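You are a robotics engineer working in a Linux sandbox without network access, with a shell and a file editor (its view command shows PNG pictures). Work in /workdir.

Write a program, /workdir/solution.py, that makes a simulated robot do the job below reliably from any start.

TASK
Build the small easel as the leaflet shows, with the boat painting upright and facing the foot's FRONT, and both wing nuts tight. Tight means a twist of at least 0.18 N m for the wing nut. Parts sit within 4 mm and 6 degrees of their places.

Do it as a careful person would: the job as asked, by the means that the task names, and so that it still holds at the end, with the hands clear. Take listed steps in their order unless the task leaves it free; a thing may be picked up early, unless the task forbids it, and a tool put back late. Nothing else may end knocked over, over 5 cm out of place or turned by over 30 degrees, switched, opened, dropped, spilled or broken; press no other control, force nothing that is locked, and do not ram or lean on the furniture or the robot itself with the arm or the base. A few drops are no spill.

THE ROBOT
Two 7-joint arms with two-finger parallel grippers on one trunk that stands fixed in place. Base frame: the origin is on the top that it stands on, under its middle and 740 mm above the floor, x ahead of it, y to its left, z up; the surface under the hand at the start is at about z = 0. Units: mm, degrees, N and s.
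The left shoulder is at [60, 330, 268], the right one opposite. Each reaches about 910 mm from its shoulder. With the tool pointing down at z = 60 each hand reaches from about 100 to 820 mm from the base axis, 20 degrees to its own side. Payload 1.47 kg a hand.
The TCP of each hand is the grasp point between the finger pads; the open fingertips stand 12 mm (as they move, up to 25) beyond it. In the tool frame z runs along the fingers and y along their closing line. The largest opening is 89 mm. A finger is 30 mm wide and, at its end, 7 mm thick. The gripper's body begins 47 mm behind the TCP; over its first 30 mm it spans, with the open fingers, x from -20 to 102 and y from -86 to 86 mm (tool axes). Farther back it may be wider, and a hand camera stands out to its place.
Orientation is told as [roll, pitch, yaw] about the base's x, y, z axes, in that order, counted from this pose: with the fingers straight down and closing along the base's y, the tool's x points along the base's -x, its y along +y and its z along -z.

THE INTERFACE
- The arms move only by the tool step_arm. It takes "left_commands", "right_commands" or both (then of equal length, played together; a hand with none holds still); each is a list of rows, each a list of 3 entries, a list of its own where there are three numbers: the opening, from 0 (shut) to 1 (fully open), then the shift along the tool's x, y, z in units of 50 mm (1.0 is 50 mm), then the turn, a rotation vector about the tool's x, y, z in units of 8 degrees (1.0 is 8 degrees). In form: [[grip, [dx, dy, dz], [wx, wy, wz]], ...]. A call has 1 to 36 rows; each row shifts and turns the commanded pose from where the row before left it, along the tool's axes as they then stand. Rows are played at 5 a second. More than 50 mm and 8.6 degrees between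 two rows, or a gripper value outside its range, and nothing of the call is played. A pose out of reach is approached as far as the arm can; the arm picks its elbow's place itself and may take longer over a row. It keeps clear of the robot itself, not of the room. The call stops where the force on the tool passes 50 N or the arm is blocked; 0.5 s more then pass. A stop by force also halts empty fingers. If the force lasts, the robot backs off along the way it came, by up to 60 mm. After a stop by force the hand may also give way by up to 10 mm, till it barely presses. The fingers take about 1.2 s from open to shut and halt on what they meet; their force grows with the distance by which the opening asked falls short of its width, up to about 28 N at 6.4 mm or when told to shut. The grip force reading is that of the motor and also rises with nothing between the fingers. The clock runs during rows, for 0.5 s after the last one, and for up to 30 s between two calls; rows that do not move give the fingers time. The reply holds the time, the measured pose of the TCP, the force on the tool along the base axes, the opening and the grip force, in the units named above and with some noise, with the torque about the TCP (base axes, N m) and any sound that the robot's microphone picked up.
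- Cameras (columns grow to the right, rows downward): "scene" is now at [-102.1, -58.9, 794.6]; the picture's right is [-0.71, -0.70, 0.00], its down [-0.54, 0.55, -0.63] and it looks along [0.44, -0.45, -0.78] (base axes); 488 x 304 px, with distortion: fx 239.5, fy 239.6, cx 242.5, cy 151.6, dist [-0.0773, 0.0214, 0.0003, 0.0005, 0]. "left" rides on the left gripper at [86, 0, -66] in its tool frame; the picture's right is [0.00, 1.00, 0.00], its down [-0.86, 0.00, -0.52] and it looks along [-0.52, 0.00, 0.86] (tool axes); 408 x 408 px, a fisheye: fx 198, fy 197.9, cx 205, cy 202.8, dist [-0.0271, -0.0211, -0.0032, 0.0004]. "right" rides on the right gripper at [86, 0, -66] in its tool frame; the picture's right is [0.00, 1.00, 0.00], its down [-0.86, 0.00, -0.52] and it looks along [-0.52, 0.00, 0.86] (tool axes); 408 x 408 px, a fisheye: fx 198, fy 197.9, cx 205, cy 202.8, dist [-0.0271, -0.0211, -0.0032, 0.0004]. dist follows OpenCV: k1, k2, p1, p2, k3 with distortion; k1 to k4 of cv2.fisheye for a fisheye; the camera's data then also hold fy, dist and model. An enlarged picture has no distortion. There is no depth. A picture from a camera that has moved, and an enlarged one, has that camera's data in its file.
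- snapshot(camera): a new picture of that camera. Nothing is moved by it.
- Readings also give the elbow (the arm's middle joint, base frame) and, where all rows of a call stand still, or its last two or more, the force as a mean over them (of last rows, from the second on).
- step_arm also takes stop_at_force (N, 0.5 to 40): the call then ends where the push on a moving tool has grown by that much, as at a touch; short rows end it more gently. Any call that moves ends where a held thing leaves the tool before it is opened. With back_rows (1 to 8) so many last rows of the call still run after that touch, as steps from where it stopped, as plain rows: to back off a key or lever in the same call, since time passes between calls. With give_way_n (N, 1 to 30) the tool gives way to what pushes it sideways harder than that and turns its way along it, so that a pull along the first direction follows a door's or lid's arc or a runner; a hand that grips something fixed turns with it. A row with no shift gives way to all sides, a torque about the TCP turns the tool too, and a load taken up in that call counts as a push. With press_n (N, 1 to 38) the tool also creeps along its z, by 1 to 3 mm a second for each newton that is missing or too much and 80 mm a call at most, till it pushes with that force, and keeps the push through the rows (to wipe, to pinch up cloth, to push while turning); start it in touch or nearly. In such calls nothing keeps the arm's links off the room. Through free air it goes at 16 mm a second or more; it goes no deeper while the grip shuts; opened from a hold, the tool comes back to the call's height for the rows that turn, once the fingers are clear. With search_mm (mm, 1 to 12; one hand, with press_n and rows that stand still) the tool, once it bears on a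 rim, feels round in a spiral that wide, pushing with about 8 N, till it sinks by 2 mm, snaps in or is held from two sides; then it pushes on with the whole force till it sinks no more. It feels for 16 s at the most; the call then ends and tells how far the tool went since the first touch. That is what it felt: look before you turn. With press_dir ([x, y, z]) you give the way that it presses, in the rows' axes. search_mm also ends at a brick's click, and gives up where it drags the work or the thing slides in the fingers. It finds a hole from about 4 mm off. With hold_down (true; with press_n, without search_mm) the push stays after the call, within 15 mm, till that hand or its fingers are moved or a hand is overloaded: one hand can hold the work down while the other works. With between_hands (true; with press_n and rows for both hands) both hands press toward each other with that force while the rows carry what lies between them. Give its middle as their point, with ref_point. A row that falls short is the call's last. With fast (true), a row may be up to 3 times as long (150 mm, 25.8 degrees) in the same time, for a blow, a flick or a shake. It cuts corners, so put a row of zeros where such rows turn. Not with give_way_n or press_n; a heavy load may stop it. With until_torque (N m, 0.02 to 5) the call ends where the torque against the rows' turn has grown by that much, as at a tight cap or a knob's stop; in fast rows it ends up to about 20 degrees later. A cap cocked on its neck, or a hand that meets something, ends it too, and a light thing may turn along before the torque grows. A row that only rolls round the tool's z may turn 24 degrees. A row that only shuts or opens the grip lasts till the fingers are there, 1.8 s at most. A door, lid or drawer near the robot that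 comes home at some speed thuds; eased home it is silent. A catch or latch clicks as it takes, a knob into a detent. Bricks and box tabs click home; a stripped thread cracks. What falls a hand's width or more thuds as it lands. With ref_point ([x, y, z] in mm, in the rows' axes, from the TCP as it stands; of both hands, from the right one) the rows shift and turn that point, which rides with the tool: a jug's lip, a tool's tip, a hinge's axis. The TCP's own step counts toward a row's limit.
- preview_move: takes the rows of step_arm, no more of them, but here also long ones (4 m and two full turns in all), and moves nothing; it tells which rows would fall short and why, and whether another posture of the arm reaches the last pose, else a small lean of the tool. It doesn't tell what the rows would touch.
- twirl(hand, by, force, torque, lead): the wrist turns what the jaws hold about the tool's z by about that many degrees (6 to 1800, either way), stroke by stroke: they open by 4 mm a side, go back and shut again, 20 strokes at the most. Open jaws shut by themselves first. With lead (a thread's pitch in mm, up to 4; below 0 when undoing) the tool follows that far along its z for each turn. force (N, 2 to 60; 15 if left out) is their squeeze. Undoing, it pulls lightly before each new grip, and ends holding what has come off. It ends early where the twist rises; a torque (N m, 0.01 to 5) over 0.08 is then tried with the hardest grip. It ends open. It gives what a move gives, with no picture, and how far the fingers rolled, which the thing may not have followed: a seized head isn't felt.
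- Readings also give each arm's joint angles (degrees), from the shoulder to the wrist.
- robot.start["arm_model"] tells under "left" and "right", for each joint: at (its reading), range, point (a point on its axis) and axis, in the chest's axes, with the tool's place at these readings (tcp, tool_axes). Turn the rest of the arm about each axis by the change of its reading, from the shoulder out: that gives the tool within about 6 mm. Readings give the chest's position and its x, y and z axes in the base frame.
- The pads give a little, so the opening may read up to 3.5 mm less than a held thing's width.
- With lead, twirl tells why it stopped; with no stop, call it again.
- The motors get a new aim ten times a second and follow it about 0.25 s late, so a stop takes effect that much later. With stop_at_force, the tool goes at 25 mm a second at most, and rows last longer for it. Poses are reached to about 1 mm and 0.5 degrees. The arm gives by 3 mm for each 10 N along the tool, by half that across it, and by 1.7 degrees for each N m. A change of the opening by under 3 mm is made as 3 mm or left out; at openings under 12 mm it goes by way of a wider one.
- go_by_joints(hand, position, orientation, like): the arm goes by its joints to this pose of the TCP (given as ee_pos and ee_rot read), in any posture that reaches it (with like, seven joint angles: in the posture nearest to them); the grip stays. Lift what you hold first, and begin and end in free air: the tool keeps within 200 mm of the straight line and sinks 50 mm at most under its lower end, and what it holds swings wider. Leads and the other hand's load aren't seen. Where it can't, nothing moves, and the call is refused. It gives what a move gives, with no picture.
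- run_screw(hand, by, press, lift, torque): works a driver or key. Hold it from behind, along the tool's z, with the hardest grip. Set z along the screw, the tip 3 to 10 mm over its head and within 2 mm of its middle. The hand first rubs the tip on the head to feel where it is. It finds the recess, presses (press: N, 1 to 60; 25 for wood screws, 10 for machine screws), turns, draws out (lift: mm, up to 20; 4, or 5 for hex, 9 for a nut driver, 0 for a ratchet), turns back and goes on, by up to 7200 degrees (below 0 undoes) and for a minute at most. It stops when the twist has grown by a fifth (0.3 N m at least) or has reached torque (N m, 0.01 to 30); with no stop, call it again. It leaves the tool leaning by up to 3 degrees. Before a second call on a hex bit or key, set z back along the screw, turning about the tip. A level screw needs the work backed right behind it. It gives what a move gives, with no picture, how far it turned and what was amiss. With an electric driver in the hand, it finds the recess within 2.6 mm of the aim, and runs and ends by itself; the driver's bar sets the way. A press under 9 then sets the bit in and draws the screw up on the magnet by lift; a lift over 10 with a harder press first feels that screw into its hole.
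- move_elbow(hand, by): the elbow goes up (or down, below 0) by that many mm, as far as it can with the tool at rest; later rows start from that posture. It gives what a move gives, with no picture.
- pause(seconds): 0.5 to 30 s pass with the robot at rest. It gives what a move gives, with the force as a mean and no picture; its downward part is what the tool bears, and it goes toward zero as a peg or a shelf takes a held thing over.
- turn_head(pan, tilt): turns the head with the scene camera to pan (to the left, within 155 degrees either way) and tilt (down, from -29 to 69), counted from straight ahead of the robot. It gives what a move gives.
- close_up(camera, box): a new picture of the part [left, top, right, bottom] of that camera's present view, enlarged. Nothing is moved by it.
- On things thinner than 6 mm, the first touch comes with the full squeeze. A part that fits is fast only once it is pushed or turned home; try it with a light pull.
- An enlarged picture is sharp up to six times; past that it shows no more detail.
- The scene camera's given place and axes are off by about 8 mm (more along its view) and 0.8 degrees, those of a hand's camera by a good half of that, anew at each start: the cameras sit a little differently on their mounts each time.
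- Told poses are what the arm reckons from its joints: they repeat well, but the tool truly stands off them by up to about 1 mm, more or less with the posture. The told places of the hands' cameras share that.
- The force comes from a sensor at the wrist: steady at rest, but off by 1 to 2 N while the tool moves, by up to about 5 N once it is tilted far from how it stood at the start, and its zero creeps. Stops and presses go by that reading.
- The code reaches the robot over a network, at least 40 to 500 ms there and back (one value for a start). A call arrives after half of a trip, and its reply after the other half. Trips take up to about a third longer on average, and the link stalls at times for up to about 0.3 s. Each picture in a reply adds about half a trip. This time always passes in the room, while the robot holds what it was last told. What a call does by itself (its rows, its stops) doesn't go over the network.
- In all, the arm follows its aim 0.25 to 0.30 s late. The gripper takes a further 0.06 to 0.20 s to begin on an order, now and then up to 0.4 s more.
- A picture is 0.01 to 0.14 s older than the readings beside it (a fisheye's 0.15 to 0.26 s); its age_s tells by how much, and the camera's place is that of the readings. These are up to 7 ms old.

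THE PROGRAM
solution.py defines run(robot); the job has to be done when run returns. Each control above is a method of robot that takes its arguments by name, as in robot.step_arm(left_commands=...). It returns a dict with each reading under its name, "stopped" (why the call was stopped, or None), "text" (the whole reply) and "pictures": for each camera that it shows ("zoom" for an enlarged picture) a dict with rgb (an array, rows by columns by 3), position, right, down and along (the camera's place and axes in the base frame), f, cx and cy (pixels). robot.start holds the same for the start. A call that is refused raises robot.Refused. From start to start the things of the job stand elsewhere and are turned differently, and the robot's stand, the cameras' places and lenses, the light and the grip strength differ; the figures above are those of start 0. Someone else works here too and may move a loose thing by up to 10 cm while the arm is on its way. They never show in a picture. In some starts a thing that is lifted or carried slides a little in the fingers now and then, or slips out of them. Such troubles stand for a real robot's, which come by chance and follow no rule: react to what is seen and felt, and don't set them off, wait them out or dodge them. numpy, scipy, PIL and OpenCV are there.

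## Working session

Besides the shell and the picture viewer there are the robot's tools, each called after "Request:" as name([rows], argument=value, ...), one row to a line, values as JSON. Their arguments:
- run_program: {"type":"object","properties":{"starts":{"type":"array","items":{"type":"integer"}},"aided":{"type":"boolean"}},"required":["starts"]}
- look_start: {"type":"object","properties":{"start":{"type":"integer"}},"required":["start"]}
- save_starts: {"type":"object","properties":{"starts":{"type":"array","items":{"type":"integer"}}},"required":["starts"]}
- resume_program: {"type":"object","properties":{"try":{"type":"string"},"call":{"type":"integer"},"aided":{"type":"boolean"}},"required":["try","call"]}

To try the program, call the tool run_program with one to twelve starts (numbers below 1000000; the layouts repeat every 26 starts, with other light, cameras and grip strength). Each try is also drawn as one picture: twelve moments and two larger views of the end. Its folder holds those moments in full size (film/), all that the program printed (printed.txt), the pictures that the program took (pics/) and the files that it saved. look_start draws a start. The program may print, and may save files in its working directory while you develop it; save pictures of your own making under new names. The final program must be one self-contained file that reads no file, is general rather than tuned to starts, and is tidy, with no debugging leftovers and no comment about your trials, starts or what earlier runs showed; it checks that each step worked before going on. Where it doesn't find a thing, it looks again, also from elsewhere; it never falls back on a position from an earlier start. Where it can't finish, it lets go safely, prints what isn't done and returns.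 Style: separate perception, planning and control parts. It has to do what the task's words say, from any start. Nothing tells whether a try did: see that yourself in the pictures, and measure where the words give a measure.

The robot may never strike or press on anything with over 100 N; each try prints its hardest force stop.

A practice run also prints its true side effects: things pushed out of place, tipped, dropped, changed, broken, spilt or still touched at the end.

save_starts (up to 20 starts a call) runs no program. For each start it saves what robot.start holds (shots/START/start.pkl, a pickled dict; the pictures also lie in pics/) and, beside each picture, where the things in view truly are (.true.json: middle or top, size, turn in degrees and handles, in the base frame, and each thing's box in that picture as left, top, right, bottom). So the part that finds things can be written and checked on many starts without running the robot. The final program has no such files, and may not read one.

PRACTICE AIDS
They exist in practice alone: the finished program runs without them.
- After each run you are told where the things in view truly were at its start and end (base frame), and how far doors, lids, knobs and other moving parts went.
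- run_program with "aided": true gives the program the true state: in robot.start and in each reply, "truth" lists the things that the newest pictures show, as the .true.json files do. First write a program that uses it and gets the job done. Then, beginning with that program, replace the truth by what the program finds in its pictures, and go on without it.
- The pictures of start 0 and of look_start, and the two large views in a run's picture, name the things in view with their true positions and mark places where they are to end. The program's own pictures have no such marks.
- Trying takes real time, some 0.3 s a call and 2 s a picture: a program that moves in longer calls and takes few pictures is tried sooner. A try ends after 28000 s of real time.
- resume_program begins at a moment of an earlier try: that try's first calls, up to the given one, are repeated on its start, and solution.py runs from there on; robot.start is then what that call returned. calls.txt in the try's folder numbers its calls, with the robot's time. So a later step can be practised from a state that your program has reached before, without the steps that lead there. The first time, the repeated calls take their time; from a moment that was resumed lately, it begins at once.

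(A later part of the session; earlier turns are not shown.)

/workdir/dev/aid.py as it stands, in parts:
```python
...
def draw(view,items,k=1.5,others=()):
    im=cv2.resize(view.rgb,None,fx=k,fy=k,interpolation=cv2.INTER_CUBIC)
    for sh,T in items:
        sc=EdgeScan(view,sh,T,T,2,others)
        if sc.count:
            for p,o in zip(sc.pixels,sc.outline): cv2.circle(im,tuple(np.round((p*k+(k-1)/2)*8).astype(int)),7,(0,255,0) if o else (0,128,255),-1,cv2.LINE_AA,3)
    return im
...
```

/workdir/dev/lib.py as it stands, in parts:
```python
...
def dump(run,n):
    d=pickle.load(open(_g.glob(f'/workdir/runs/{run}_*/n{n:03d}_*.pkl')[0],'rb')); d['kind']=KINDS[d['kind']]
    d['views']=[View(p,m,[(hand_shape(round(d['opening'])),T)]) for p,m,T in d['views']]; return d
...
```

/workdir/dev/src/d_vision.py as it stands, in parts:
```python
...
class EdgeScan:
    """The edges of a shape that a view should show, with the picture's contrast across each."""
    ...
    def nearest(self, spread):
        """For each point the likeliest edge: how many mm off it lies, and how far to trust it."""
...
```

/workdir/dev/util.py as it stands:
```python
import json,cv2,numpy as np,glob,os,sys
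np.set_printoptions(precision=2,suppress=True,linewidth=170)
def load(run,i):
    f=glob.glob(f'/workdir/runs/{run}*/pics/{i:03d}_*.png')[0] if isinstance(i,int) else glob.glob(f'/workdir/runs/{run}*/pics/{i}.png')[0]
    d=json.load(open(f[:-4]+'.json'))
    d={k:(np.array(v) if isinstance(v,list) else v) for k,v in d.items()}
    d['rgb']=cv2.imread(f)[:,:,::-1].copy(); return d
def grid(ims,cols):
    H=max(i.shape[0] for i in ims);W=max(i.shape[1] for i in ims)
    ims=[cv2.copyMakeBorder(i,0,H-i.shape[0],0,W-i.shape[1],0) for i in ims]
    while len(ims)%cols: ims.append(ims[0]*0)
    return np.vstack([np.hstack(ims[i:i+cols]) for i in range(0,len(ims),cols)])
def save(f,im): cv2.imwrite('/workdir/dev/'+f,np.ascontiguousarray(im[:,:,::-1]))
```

```bash
cd /workdir/dev; cat > tr.py <<'E'
from lib import *
import sys
run=sys.argv[1]
ims=[]
for n in map(int,sys.argv[2:]):
    d=dump(run,n); sh=d['kind'].shape
    print('#',n,d['kind'].name)
    for v in d['views']:
        sc=EdgeScan(v,sh,d['guess'],d['guess'],3); r,t=sc.nearest(1.2)
        e=sh.edges[[np.argmin(np.abs(sh.edges[:,:3]-p).sum(1)) for p in sc.points]]
        keys={}
        for p,ee,rr,tt,j in zip(sc.points,e,r,t,sc.jacobian):
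            ax=int(np.argmax(np.abs(ee[3:6]))); k=tuple((int(p[i]//45*45) if ax==2 else '*') if i==ax else round(float(p[i]),1) for i in range(3))
            if tt>.3: keys.setdefault(k,[]).append(rr)
        print('  ',' '.join(f'{k}:{np.median(x):.2f}'.replace(' ','').replace("'","").replace('.0,',',').replace('.0)',')') for k,x in sorted(keys.items(),key=str) if len(x)>3))
    ims.append(draw(v,[(sh,d['guess'])],2))
save('m.png',grid(ims,2))
E
python tr.py 015 6 8 10 12
```

```text
# 6 upright
   (*,-5.6,0):-0.31 (*,-7,1.5):-0.07 (*,-7,22):0.20 (*,-7,38):-0.39 (-10,-7,135):-0.92 (-10,-7,45):-0.77 (-10,-7,90):-0.82 (-14,*,38):-1.03 (-14,-7,0):-0.45 (-8,-7,0):-0.41 (10,-7,135):0.73 (10,-7,45):0.47 (10,-7,90):0.27 (14,*,38):-0.13 (14,-7,0):0.37 (8,-7,0):0.24
   (*,-5.6,0):-0.34 (*,-7,1.5):-0.12 (*,-7,22):0.11 (*,-7,38):-0.14 (-10,-7,45):-0.33 (-14,*,38):-0.42 (-14,-7,0):-0.21 (-8,-7,0):-0.05 (10,-7,45):0.25 (14,*,38):-0.16 (14,-7,0):0.06 (8,-7,0):-0.07
# 8 upright
   (*,-5.6,0):-0.46 (*,-7,1.5):-0.10 (*,-7,22):-0.07 (*,-7,38):-0.59 (-10,-7,135):-0.39 (-10,-7,45):0.00 (-10,-7,90):0.00 (-14,*,38):0.05 (-14,-7,0):0.29 (-8,-7,0):0.38 (10,-7,135):-0.05 (10,-7,45):-0.42 (10,-7,90):-0.58 (14,*,38):-0.94 (14,-7,0):-0.73 (8,-7,0):-0.57
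   (*,-5.6,0):-0.58 (*,-7,1.5):-0.19 (*,-7,22):-0.03 (*,-7,38):0.01 (-10,-7,45):0.41 (-14,*,38):0.32 (-14,-7,0):0.60 (-8,-7,0):0.75 (10,-7,45):-0.68 (14,*,38):-0.98 (14,-7,0):-0.94 (8,-7,0):-0.94
# 10 upright
   (*,-5.6,0):-0.34 (*,-7,1.5):-0.19 (*,-7,22):-0.29 (*,-7,38):0.36 (-10,-7,135):-0.81 (-10,-7,45):-0.57 (-10,-7,90):-0.58 (-14,*,38):-0.73 (-14,-7,0):-0.61 (-8,-7,0):-0.50 (10,-7,135):0.42 (10,-7,45):0.59 (10,-7,90):0.22 (14,*,38):0.29 (14,-7,0):0.45 (8,-7,0):0.47
   (*,-5.6,0):-0.70 (*,-7,1.5):-0.98 (*,-7,22):-0.42 (*,-7,38):0.37 (-10,-7,45):-0.24 (-14,*,38):-0.24 (-14,-7,0):-0.18 (-8,-7,0):-0.03 (10,-7,45):0.15 (14,*,38):0.04 (14,-7,0):0.05 (8,-7,0):0.11
# 12 upright
   (*,-5.6,0):-0.70 (*,-7,1.5):-0.48 (*,-7,22):-0.03 (*,-7,38):-0.03 (-10,-7,135):-0.49 (-10,-7,45):-0.78 (-14,*,38):-0.94 (-14,-7,0):-0.75 (-8,-7,0):-0.78 (10,-7,135):0.81 (10,-7,45):0.71 (10,-7,90):0.37 (14,*,38):0.60 (14,-7,0):0.56 (8,-7,0):0.56
   (*,-5.6,0):-0.93 (*,-7,1.5):-0.79 (*,-7,22):-0.27 (*,-7,38):0.37 (-10,-7,45):-0.49 (-14,*,38):-0.30 (-14,-7,0):-0.45 (-8,-7,0):-0.44 (10,-7,45):0.26 (14,*,38):0.38 (14,-7,0):0.22 (8,-7,0):0.22
```

View /workdir/dev/m.png

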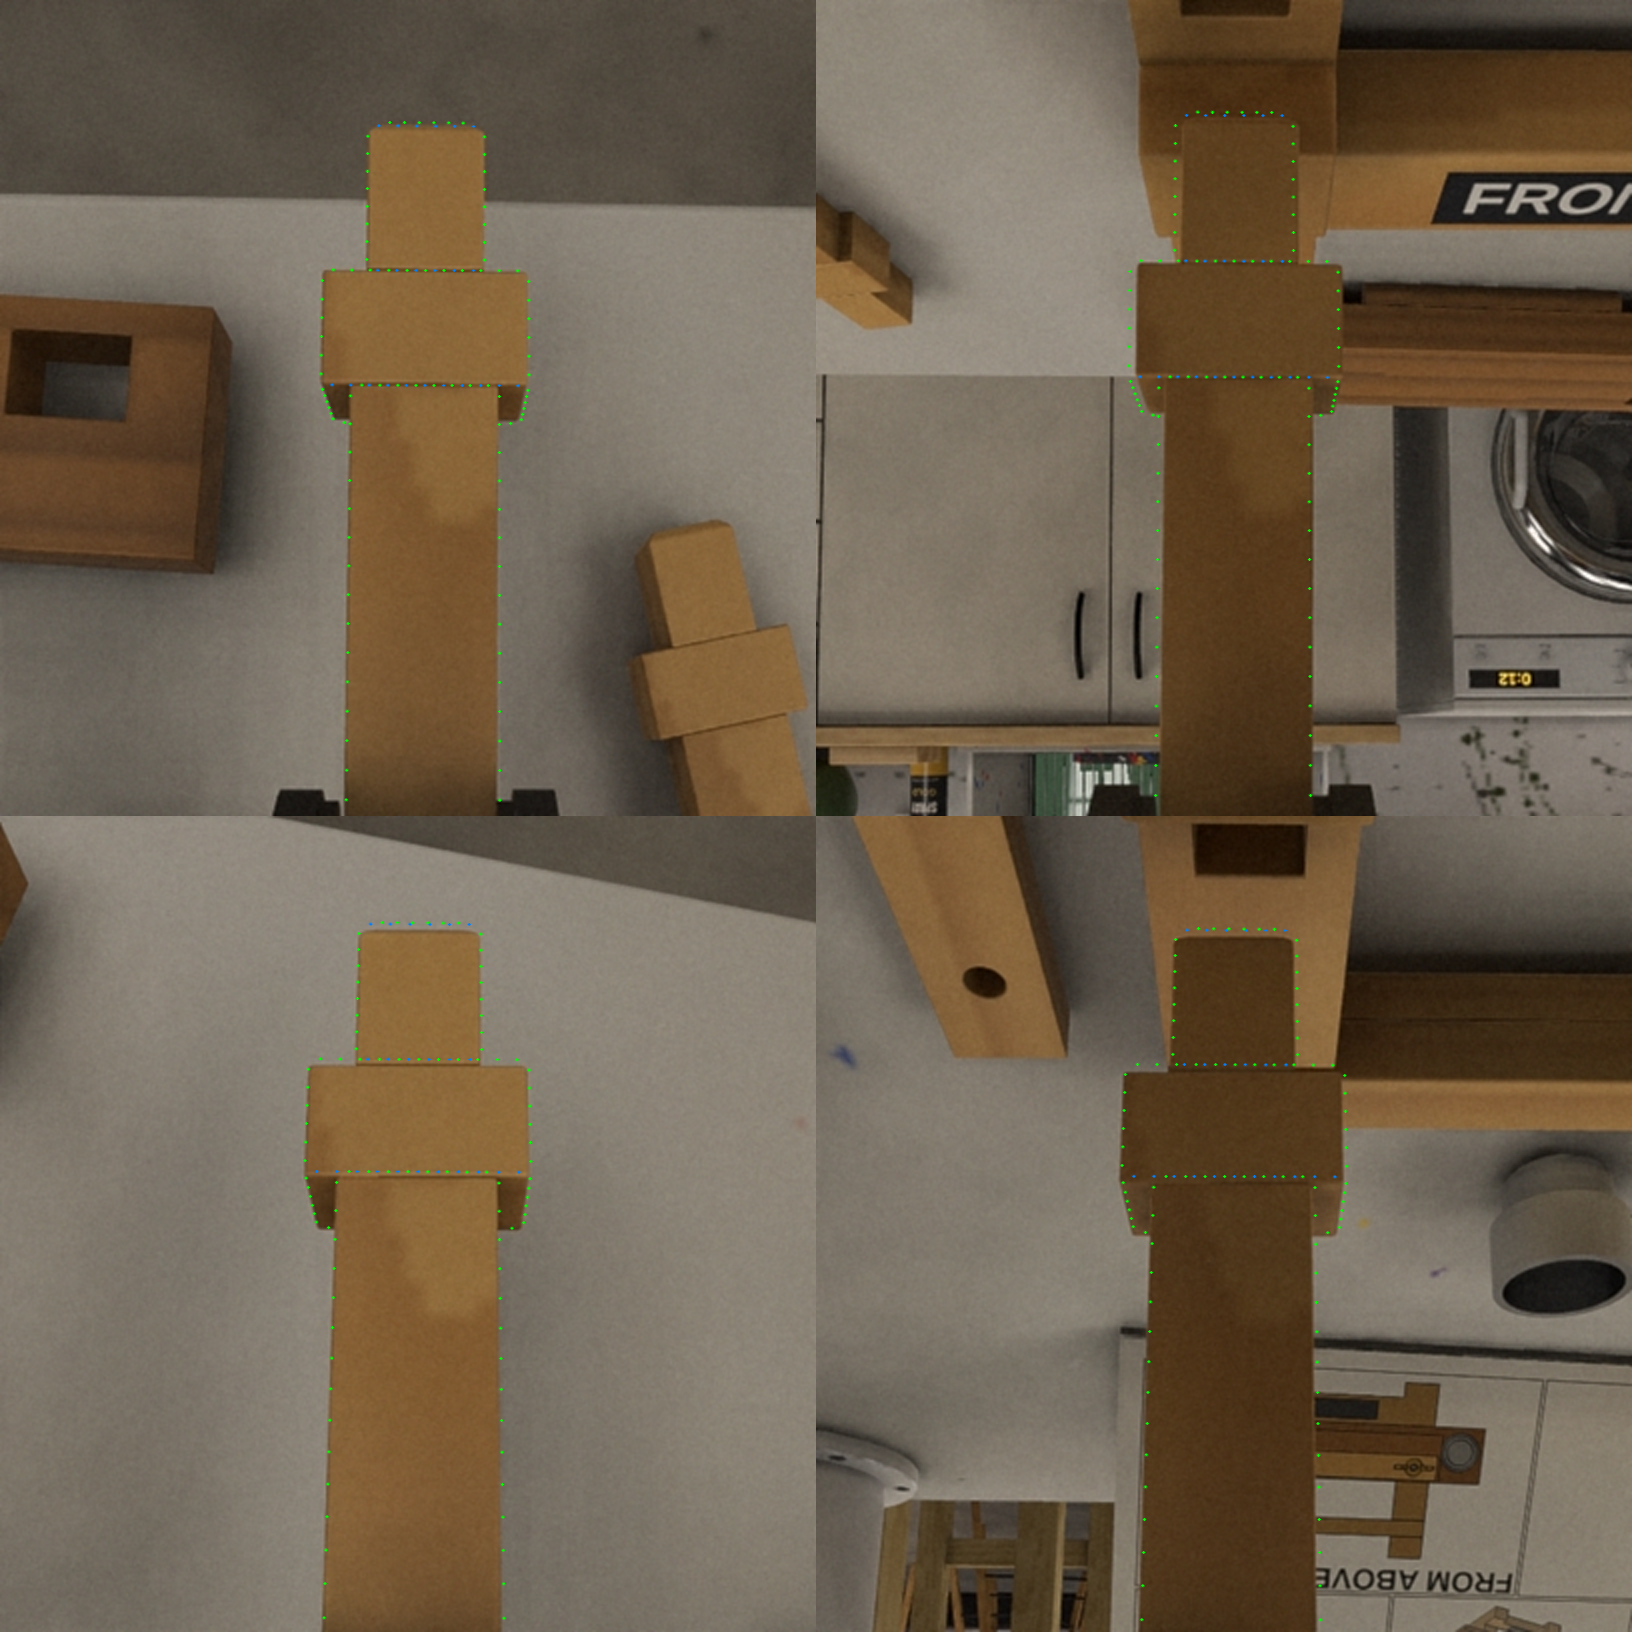

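```bash
cd /workdir/dev && wc -l src/*.py *.py && cat src/a_geometry.py src/b_shapes.py
```

```text
    91 src/a_geometry.py
   169 src/b_shapes.py
   197 src/c_catalogue.py
   234 src/d_vision.py
    88 src/f_kinematics.py
   227 src/g_planning.py
   123 src/h_control.py
   161 src/i_worker.py
   105 src/j_job.py
    74 aid.py
    60 base.py
    17 build.py
    27 d2.py
    11 d3.py
    21 d4.py
    76 dims.py
    14 kin0.py
    32 layouts.py
    30 lib.py
     9 lib0.py
    28 models0.py
    11 mont.py
    17 o2.py
    21 ortho.py
   242 pre.py
    24 t.py
     9 tb.py
    10 tgap.py
    10 tk.py
    31 tplan.py
    17 tr.py
    13 util.py
    34 x1.py
     9 x2.py
  2242 total
import functools
import itertools
from dataclasses import dataclass, field

import cv2
import numpy as np
from scipy.optimize import least_squares
from scipy.sparse.csgraph import dijkstra
from scipy.spatial import ConvexHull
from scipy.spatial.transform import Rotation

# ======================================================================================
# Geometry. Poses are 4 x 4 matrices; lengths are in mm and angles in degrees.
# ======================================================================================

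X, Y, Z = np.eye(3)
TOOL_DOWN = np.diag([-1.0, 1.0, -1.0])


def unit(v):
    v = np.asarray(v, float)
    return v / (np.linalg.norm(v, axis=-1, keepdims=True) + 1e-12)


def pose(place=(0, 0, 0), axes=None):
    T = np.eye(4)
    T[:3, 3] = place
    if axes is not None:
        T[:3, :3] = axes
    return T


def shift(x=0.0, y=0.0, z=0.0):
    return pose((x, y, z))


def turn(axis, degrees=1.0):
    return pose(axes=Rotation.from_rotvec(np.asarray(axis, float) * degrees, degrees=True).as_matrix())


def inverse(T):
    return pose(-T[:3, :3].T @ T[:3, 3], T[:3, :3].T)


def apply(T, points):
    return np.asarray(points, float) @ T[:3, :3].T + T[:3, 3]


def rotation_vector(T):
    return Rotation.from_matrix(T[:3, :3]).as_rotvec(degrees=True)


def twist_pose(twist):
    """The pose for a small motion given as three shifts and a rotation vector."""
    return pose(twist[:3], turn(twist[3:])[:3, :3])


def pose_twist(T):
    return np.r_[T[:3, 3], rotation_vector(T)]


def apart(A, B):
    """The distance and the angle between two poses."""
    return np.linalg.norm(A[:3, 3] - B[:3, 3]), np.linalg.norm(rotation_vector(inverse(A) @ B))


def between(A, B, share):
    place = A[:3, 3] + share * (B[:3, 3] - A[:3, 3])
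    return pose(place, (A @ turn(rotation_vector(inverse(A) @ B), share))[:3, :3])


def bearing(v):
    return np.degrees(np.arctan2(v[1], v[0]))


def box(x0, x1, y0, y1, z0, z1):
    return np.array([sorted((x0, x1)), sorted((y0, y1)), sorted((z0, z1))], float)


def box_corners(b):
    return np.array(list(itertools.product(*b)))


def both_sides(*boxes):
    """The boxes and their mirror images about x = 0."""
    return list(boxes) + [box(*-b[0], *b[1], *b[2]) for b in boxes]


def ring(radius, z, x=0.0, y=0.0, count=16):
    a = np.arange(count) * 2 * np.pi / count
    return np.c_[x + radius * np.cos(a), y + radius * np.sin(a), np.full(count, z)]


# ======================================================================================
# Shapes: what the things look like and how much room they take
# ======================================================================================

@dataclass
class Boxes:
    """Rounded boxes, each with a frame, half sizes and a radius by which it is swollen."""

    frames: np.ndarray
    halves: np.ndarray
    radii: np.ndarray

    @classmethod
    def of(cls, boxes, frame=np.eye(4), radius=0.0):
        boxes = np.reshape(boxes, (-1, 3, 2))
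        frames = np.reshape([frame @ pose(middle) for middle in boxes.mean(2)], (-1, 4, 4))
        return cls(frames, (boxes[..., 1] - boxes[..., 0]) / 2, np.full(len(boxes), float(radius)))

    def __add__(self, other):
        return Boxes(*(np.concatenate(pair) for pair in zip(vars(self).values(), vars(other).values())))

    def at(self, poses, swell=0.0):
        """A copy of the boxes at each of the poses."""
        poses = np.reshape(poses, (-1, 1, 4, 4))
        return Boxes((poses @ self.frames).reshape(-1, 4, 4), np.tile(self.halves, (len(poses), 1)),
                     np.tile(self.radii + swell, len(poses)))

    def gaps(self, other, horizon=40.0):
        """For each box the least distance to any of the others, by the test of separating axes."""
        offsets = np.einsum('mnk,nkj->mnj', self.frames[:, None, :3, 3] - other.frames[:, :3, 3], other.frames[:, :3, :3])
        rough = np.linalg.norm(np.maximum(np.abs(offsets) - other.halves, 0), axis=2) - other.radii
        mine, theirs = np.nonzero(rough < horizon + (np.linalg.norm(self.halves, axis=1) + self.radii)[:, None])
        a, b, t = other.halves[theirs], self.halves[mine], offsets[mine, theirs]
        R = other.frames[theirs, :3, :3].transpose(0, 2, 1) @ self.frames[mine, :3, :3]
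        size = np.abs(R)
        by_first = np.abs(t) - a - np.einsum('kij,kj->ki', size, b)
        by_second = np.abs(np.einsum('ki,kij->kj', t, R)) - b - np.einsum('ki,kij->kj', a, size)
        u, v = [1, 2, 0], [2, 0, 1]
        by_edges = (np.abs(t[:, v, None] * R[:, u] - t[:, u, None] * R[:, v])
                    - a[:, u, None] * size[:, v] - a[:, v, None] * size[:, u]
                    - b[:, None, u] * size[:, :, v] - b[:, None, v] * size[:, :, u])
        by_edges = np.where(size < 0.999, by_edges / np.sqrt(np.maximum(1 - R * R, 1e-6)), -np.inf)
        found = np.c_[by_first, by_second, by_edges.reshape(-1, 9)].max(1) - self.radii[mine] - other.radii[theirs]
        least = np.full(len(self.radii), horizon)
        np.minimum.at(least, mine, found)
        return least


class Shape:
    """Convex solids, with points along their edges for matching against pictures.

    A row of `edges` holds a point, its tangent, the normals of the two faces that meet
    there, its kind, and whether it is of a warm colour, as `warm` stood when it was added.
    """

    RIDGE, GROOVE, ROUND, PRINT = range(4)

    def __init__(self, spacing=2.5, warm=True):
        self.spacing, self.warm = spacing, warm
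        self.edges = np.zeros((0, 14))
        self.solids = []
        self.planes = []
        self.boxes = Boxes.of([])

    def add_solid(self, corners, frame=np.eye(4)):
        self.boxes += Boxes.of(np.c_[np.min(corners, 0), np.max(corners, 0)], frame)
        corners = apply(frame, corners)
        self.solids.append(corners)
        self.planes.append(np.unique(ConvexHull(corners).equations.round(5), axis=0))
        return self

    def add_line(self, a, b, first, second, kind=RIDGE):
        a, b = np.asarray(a, float), np.asarray(b, float)
        length = np.linalg.norm(b - a)
        count = int(np.clip(length / self.spacing, min(length / 1.5, 6), 45))
        if length > 2.5:
            inset = min(1.5, length / 4) / length
            points = a + np.linspace(inset, 1 - inset, count)[:, None] * (b - a)
            rest = np.r_[unit(b - a), unit(first), unit(second), kind, self.warm and kind != self.PRINT]
            self.edges = np.vstack([self.edges, np.c_[points, np.tile(rest, (count, 1))]])
        return self

    def add_blocks(self, blocks, holes=()):
        """The union of the boxes in `blocks`, less the boxes in `holes`."""
        cuts = [np.unique([b[k] for b in list(blocks) + list(holes)]) for k in range(3)]
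        middles = np.stack(np.meshgrid(*[(c[1:] + c[:-1]) / 2 for c in cuts], indexing='ij'), -1)

        def within(boxes):
            return sum(((middles > b[:, 0]) & (middles < b[:, 1])).all(-1) for b in boxes) > 0

        filled = np.pad(within(blocks) & ~np.bool_(within(holes)), 1)
        for k in range(3):
            i, j = (k + 1) % 3, (k + 2) % 3
            cells = filled.transpose(i, j, k)
            for a, b in itertools.product(range(len(cuts[i])), range(len(cuts[j]))):
                around = [tuple(cells[a:a + 2, b:b + 2, c + 1].ravel()) for c in range(len(cuts[k]) - 1)]
                for quarters, run in itertools.groupby(enumerate(around), key=lambda item: item[1]):
                    if sum(quarters) % 2:
                        run = [c for c, _ in run]
                        ridge = sum(quarters) == 1
                        odd = quarters.index(ridge)
                        sign = 1 if ridge else -1
                        ends = np.zeros((2, 3))
                        ends[:, i], ends[:, j], ends[:, k] = cuts[i][a], cuts[j][b], cuts[k][[run[0], run[-1] + 1]]
                        self.add_line(*ends, np.eye(3)[i] * sign * (1 - odd // 2 * 2),
                                      np.eye(3)[j] * sign * (1 - odd % 2 * 2), self.RIDGE if ridge else self.GROOVE)
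        for b in blocks:
            self.add_solid(box_corners(b))
        return self

    def add_circle(self, radius, z, facing, outward=1, x=0.0, y=0.0):
        """The rim where a level face (facing up: 1, down: -1) meets a round wall."""
        count = int(np.clip(radius * 5, 16, 48))
        radial = ring(1, 0, count=count)
        rows = np.c_[ring(radius, z, x, y, count), np.cross(Z, radial), np.tile(Z * facing, (count, 1)),
                     radial * outward, np.tile([self.RIDGE, self.warm], (count, 1))]
        self.edges = np.vstack([self.edges, rows])
        return self

    def add_cylinder(self, radius, z0, z1, rims=(-1, 1), solid=True):
        sides = ring(1, 0, count=24)
        half = turn(Z, 7.5)
        for side in sides:
            self.add_line(side * radius + Z * z0, side * radius + Z * z1,
                          apply(half, side), apply(inverse(half), side), self.ROUND)
        for facing in rims:
            self.add_circle(radius, z1 if facing > 0 else z0, facing)
        return self.add_solid(np.vstack([ring(radius, z, count=12) for z in (z0, z1)])) if solid else self

    def add_hull(self, corners):
        hull = ConvexHull(corners)
        normals = hull.equations[:, :3]
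        for face, neighbours in enumerate(hull.neighbors):
            for k, other in enumerate(neighbours):
                if other > face and normals[face] @ normals[other] < 0.99:
                    self.add_line(*hull.points[np.delete(hull.simplices[face], k)], normals[face], normals[other])
        return self.add_solid(corners)

    def add_print(self, corners, normal):
        for a, b in zip(corners, np.roll(corners, -1, 0)):
            self.add_line(a, b, normal, normal, self.PRINT)
        return self

    def drop_edges(self, unwanted):
        self.edges = self.edges[~unwanted(*self.edges[:, :3].T)]
        return self

    @property
    def corners(self):
        return np.vstack(self.solids)

    @property
    def middle(self):
        return (self.corners.min(0) + self.corners.max(0)) / 2

    def hides(self, points, eye):
        """Which of the points lie behind a solid as seen from the eye (all in the shape's frame)."""
        hidden = np.zeros(len(points), bool)
        rays = eye - points
        for planes in self.planes:
            height = points @ planes[:, :3].T + planes[:, 3] + 0.15
            rate = rays @ planes[:, :3].T
            crossing = -height / np.where(np.abs(rate) < 1e-9, 1e-9, rate)
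            enter = np.where(rate < -1e-9, crossing, 0).max(1)
            leave = np.where(rate > -1e-9, crossing, 1).min(1)
            hidden |= enter < leave
        return hidden
```

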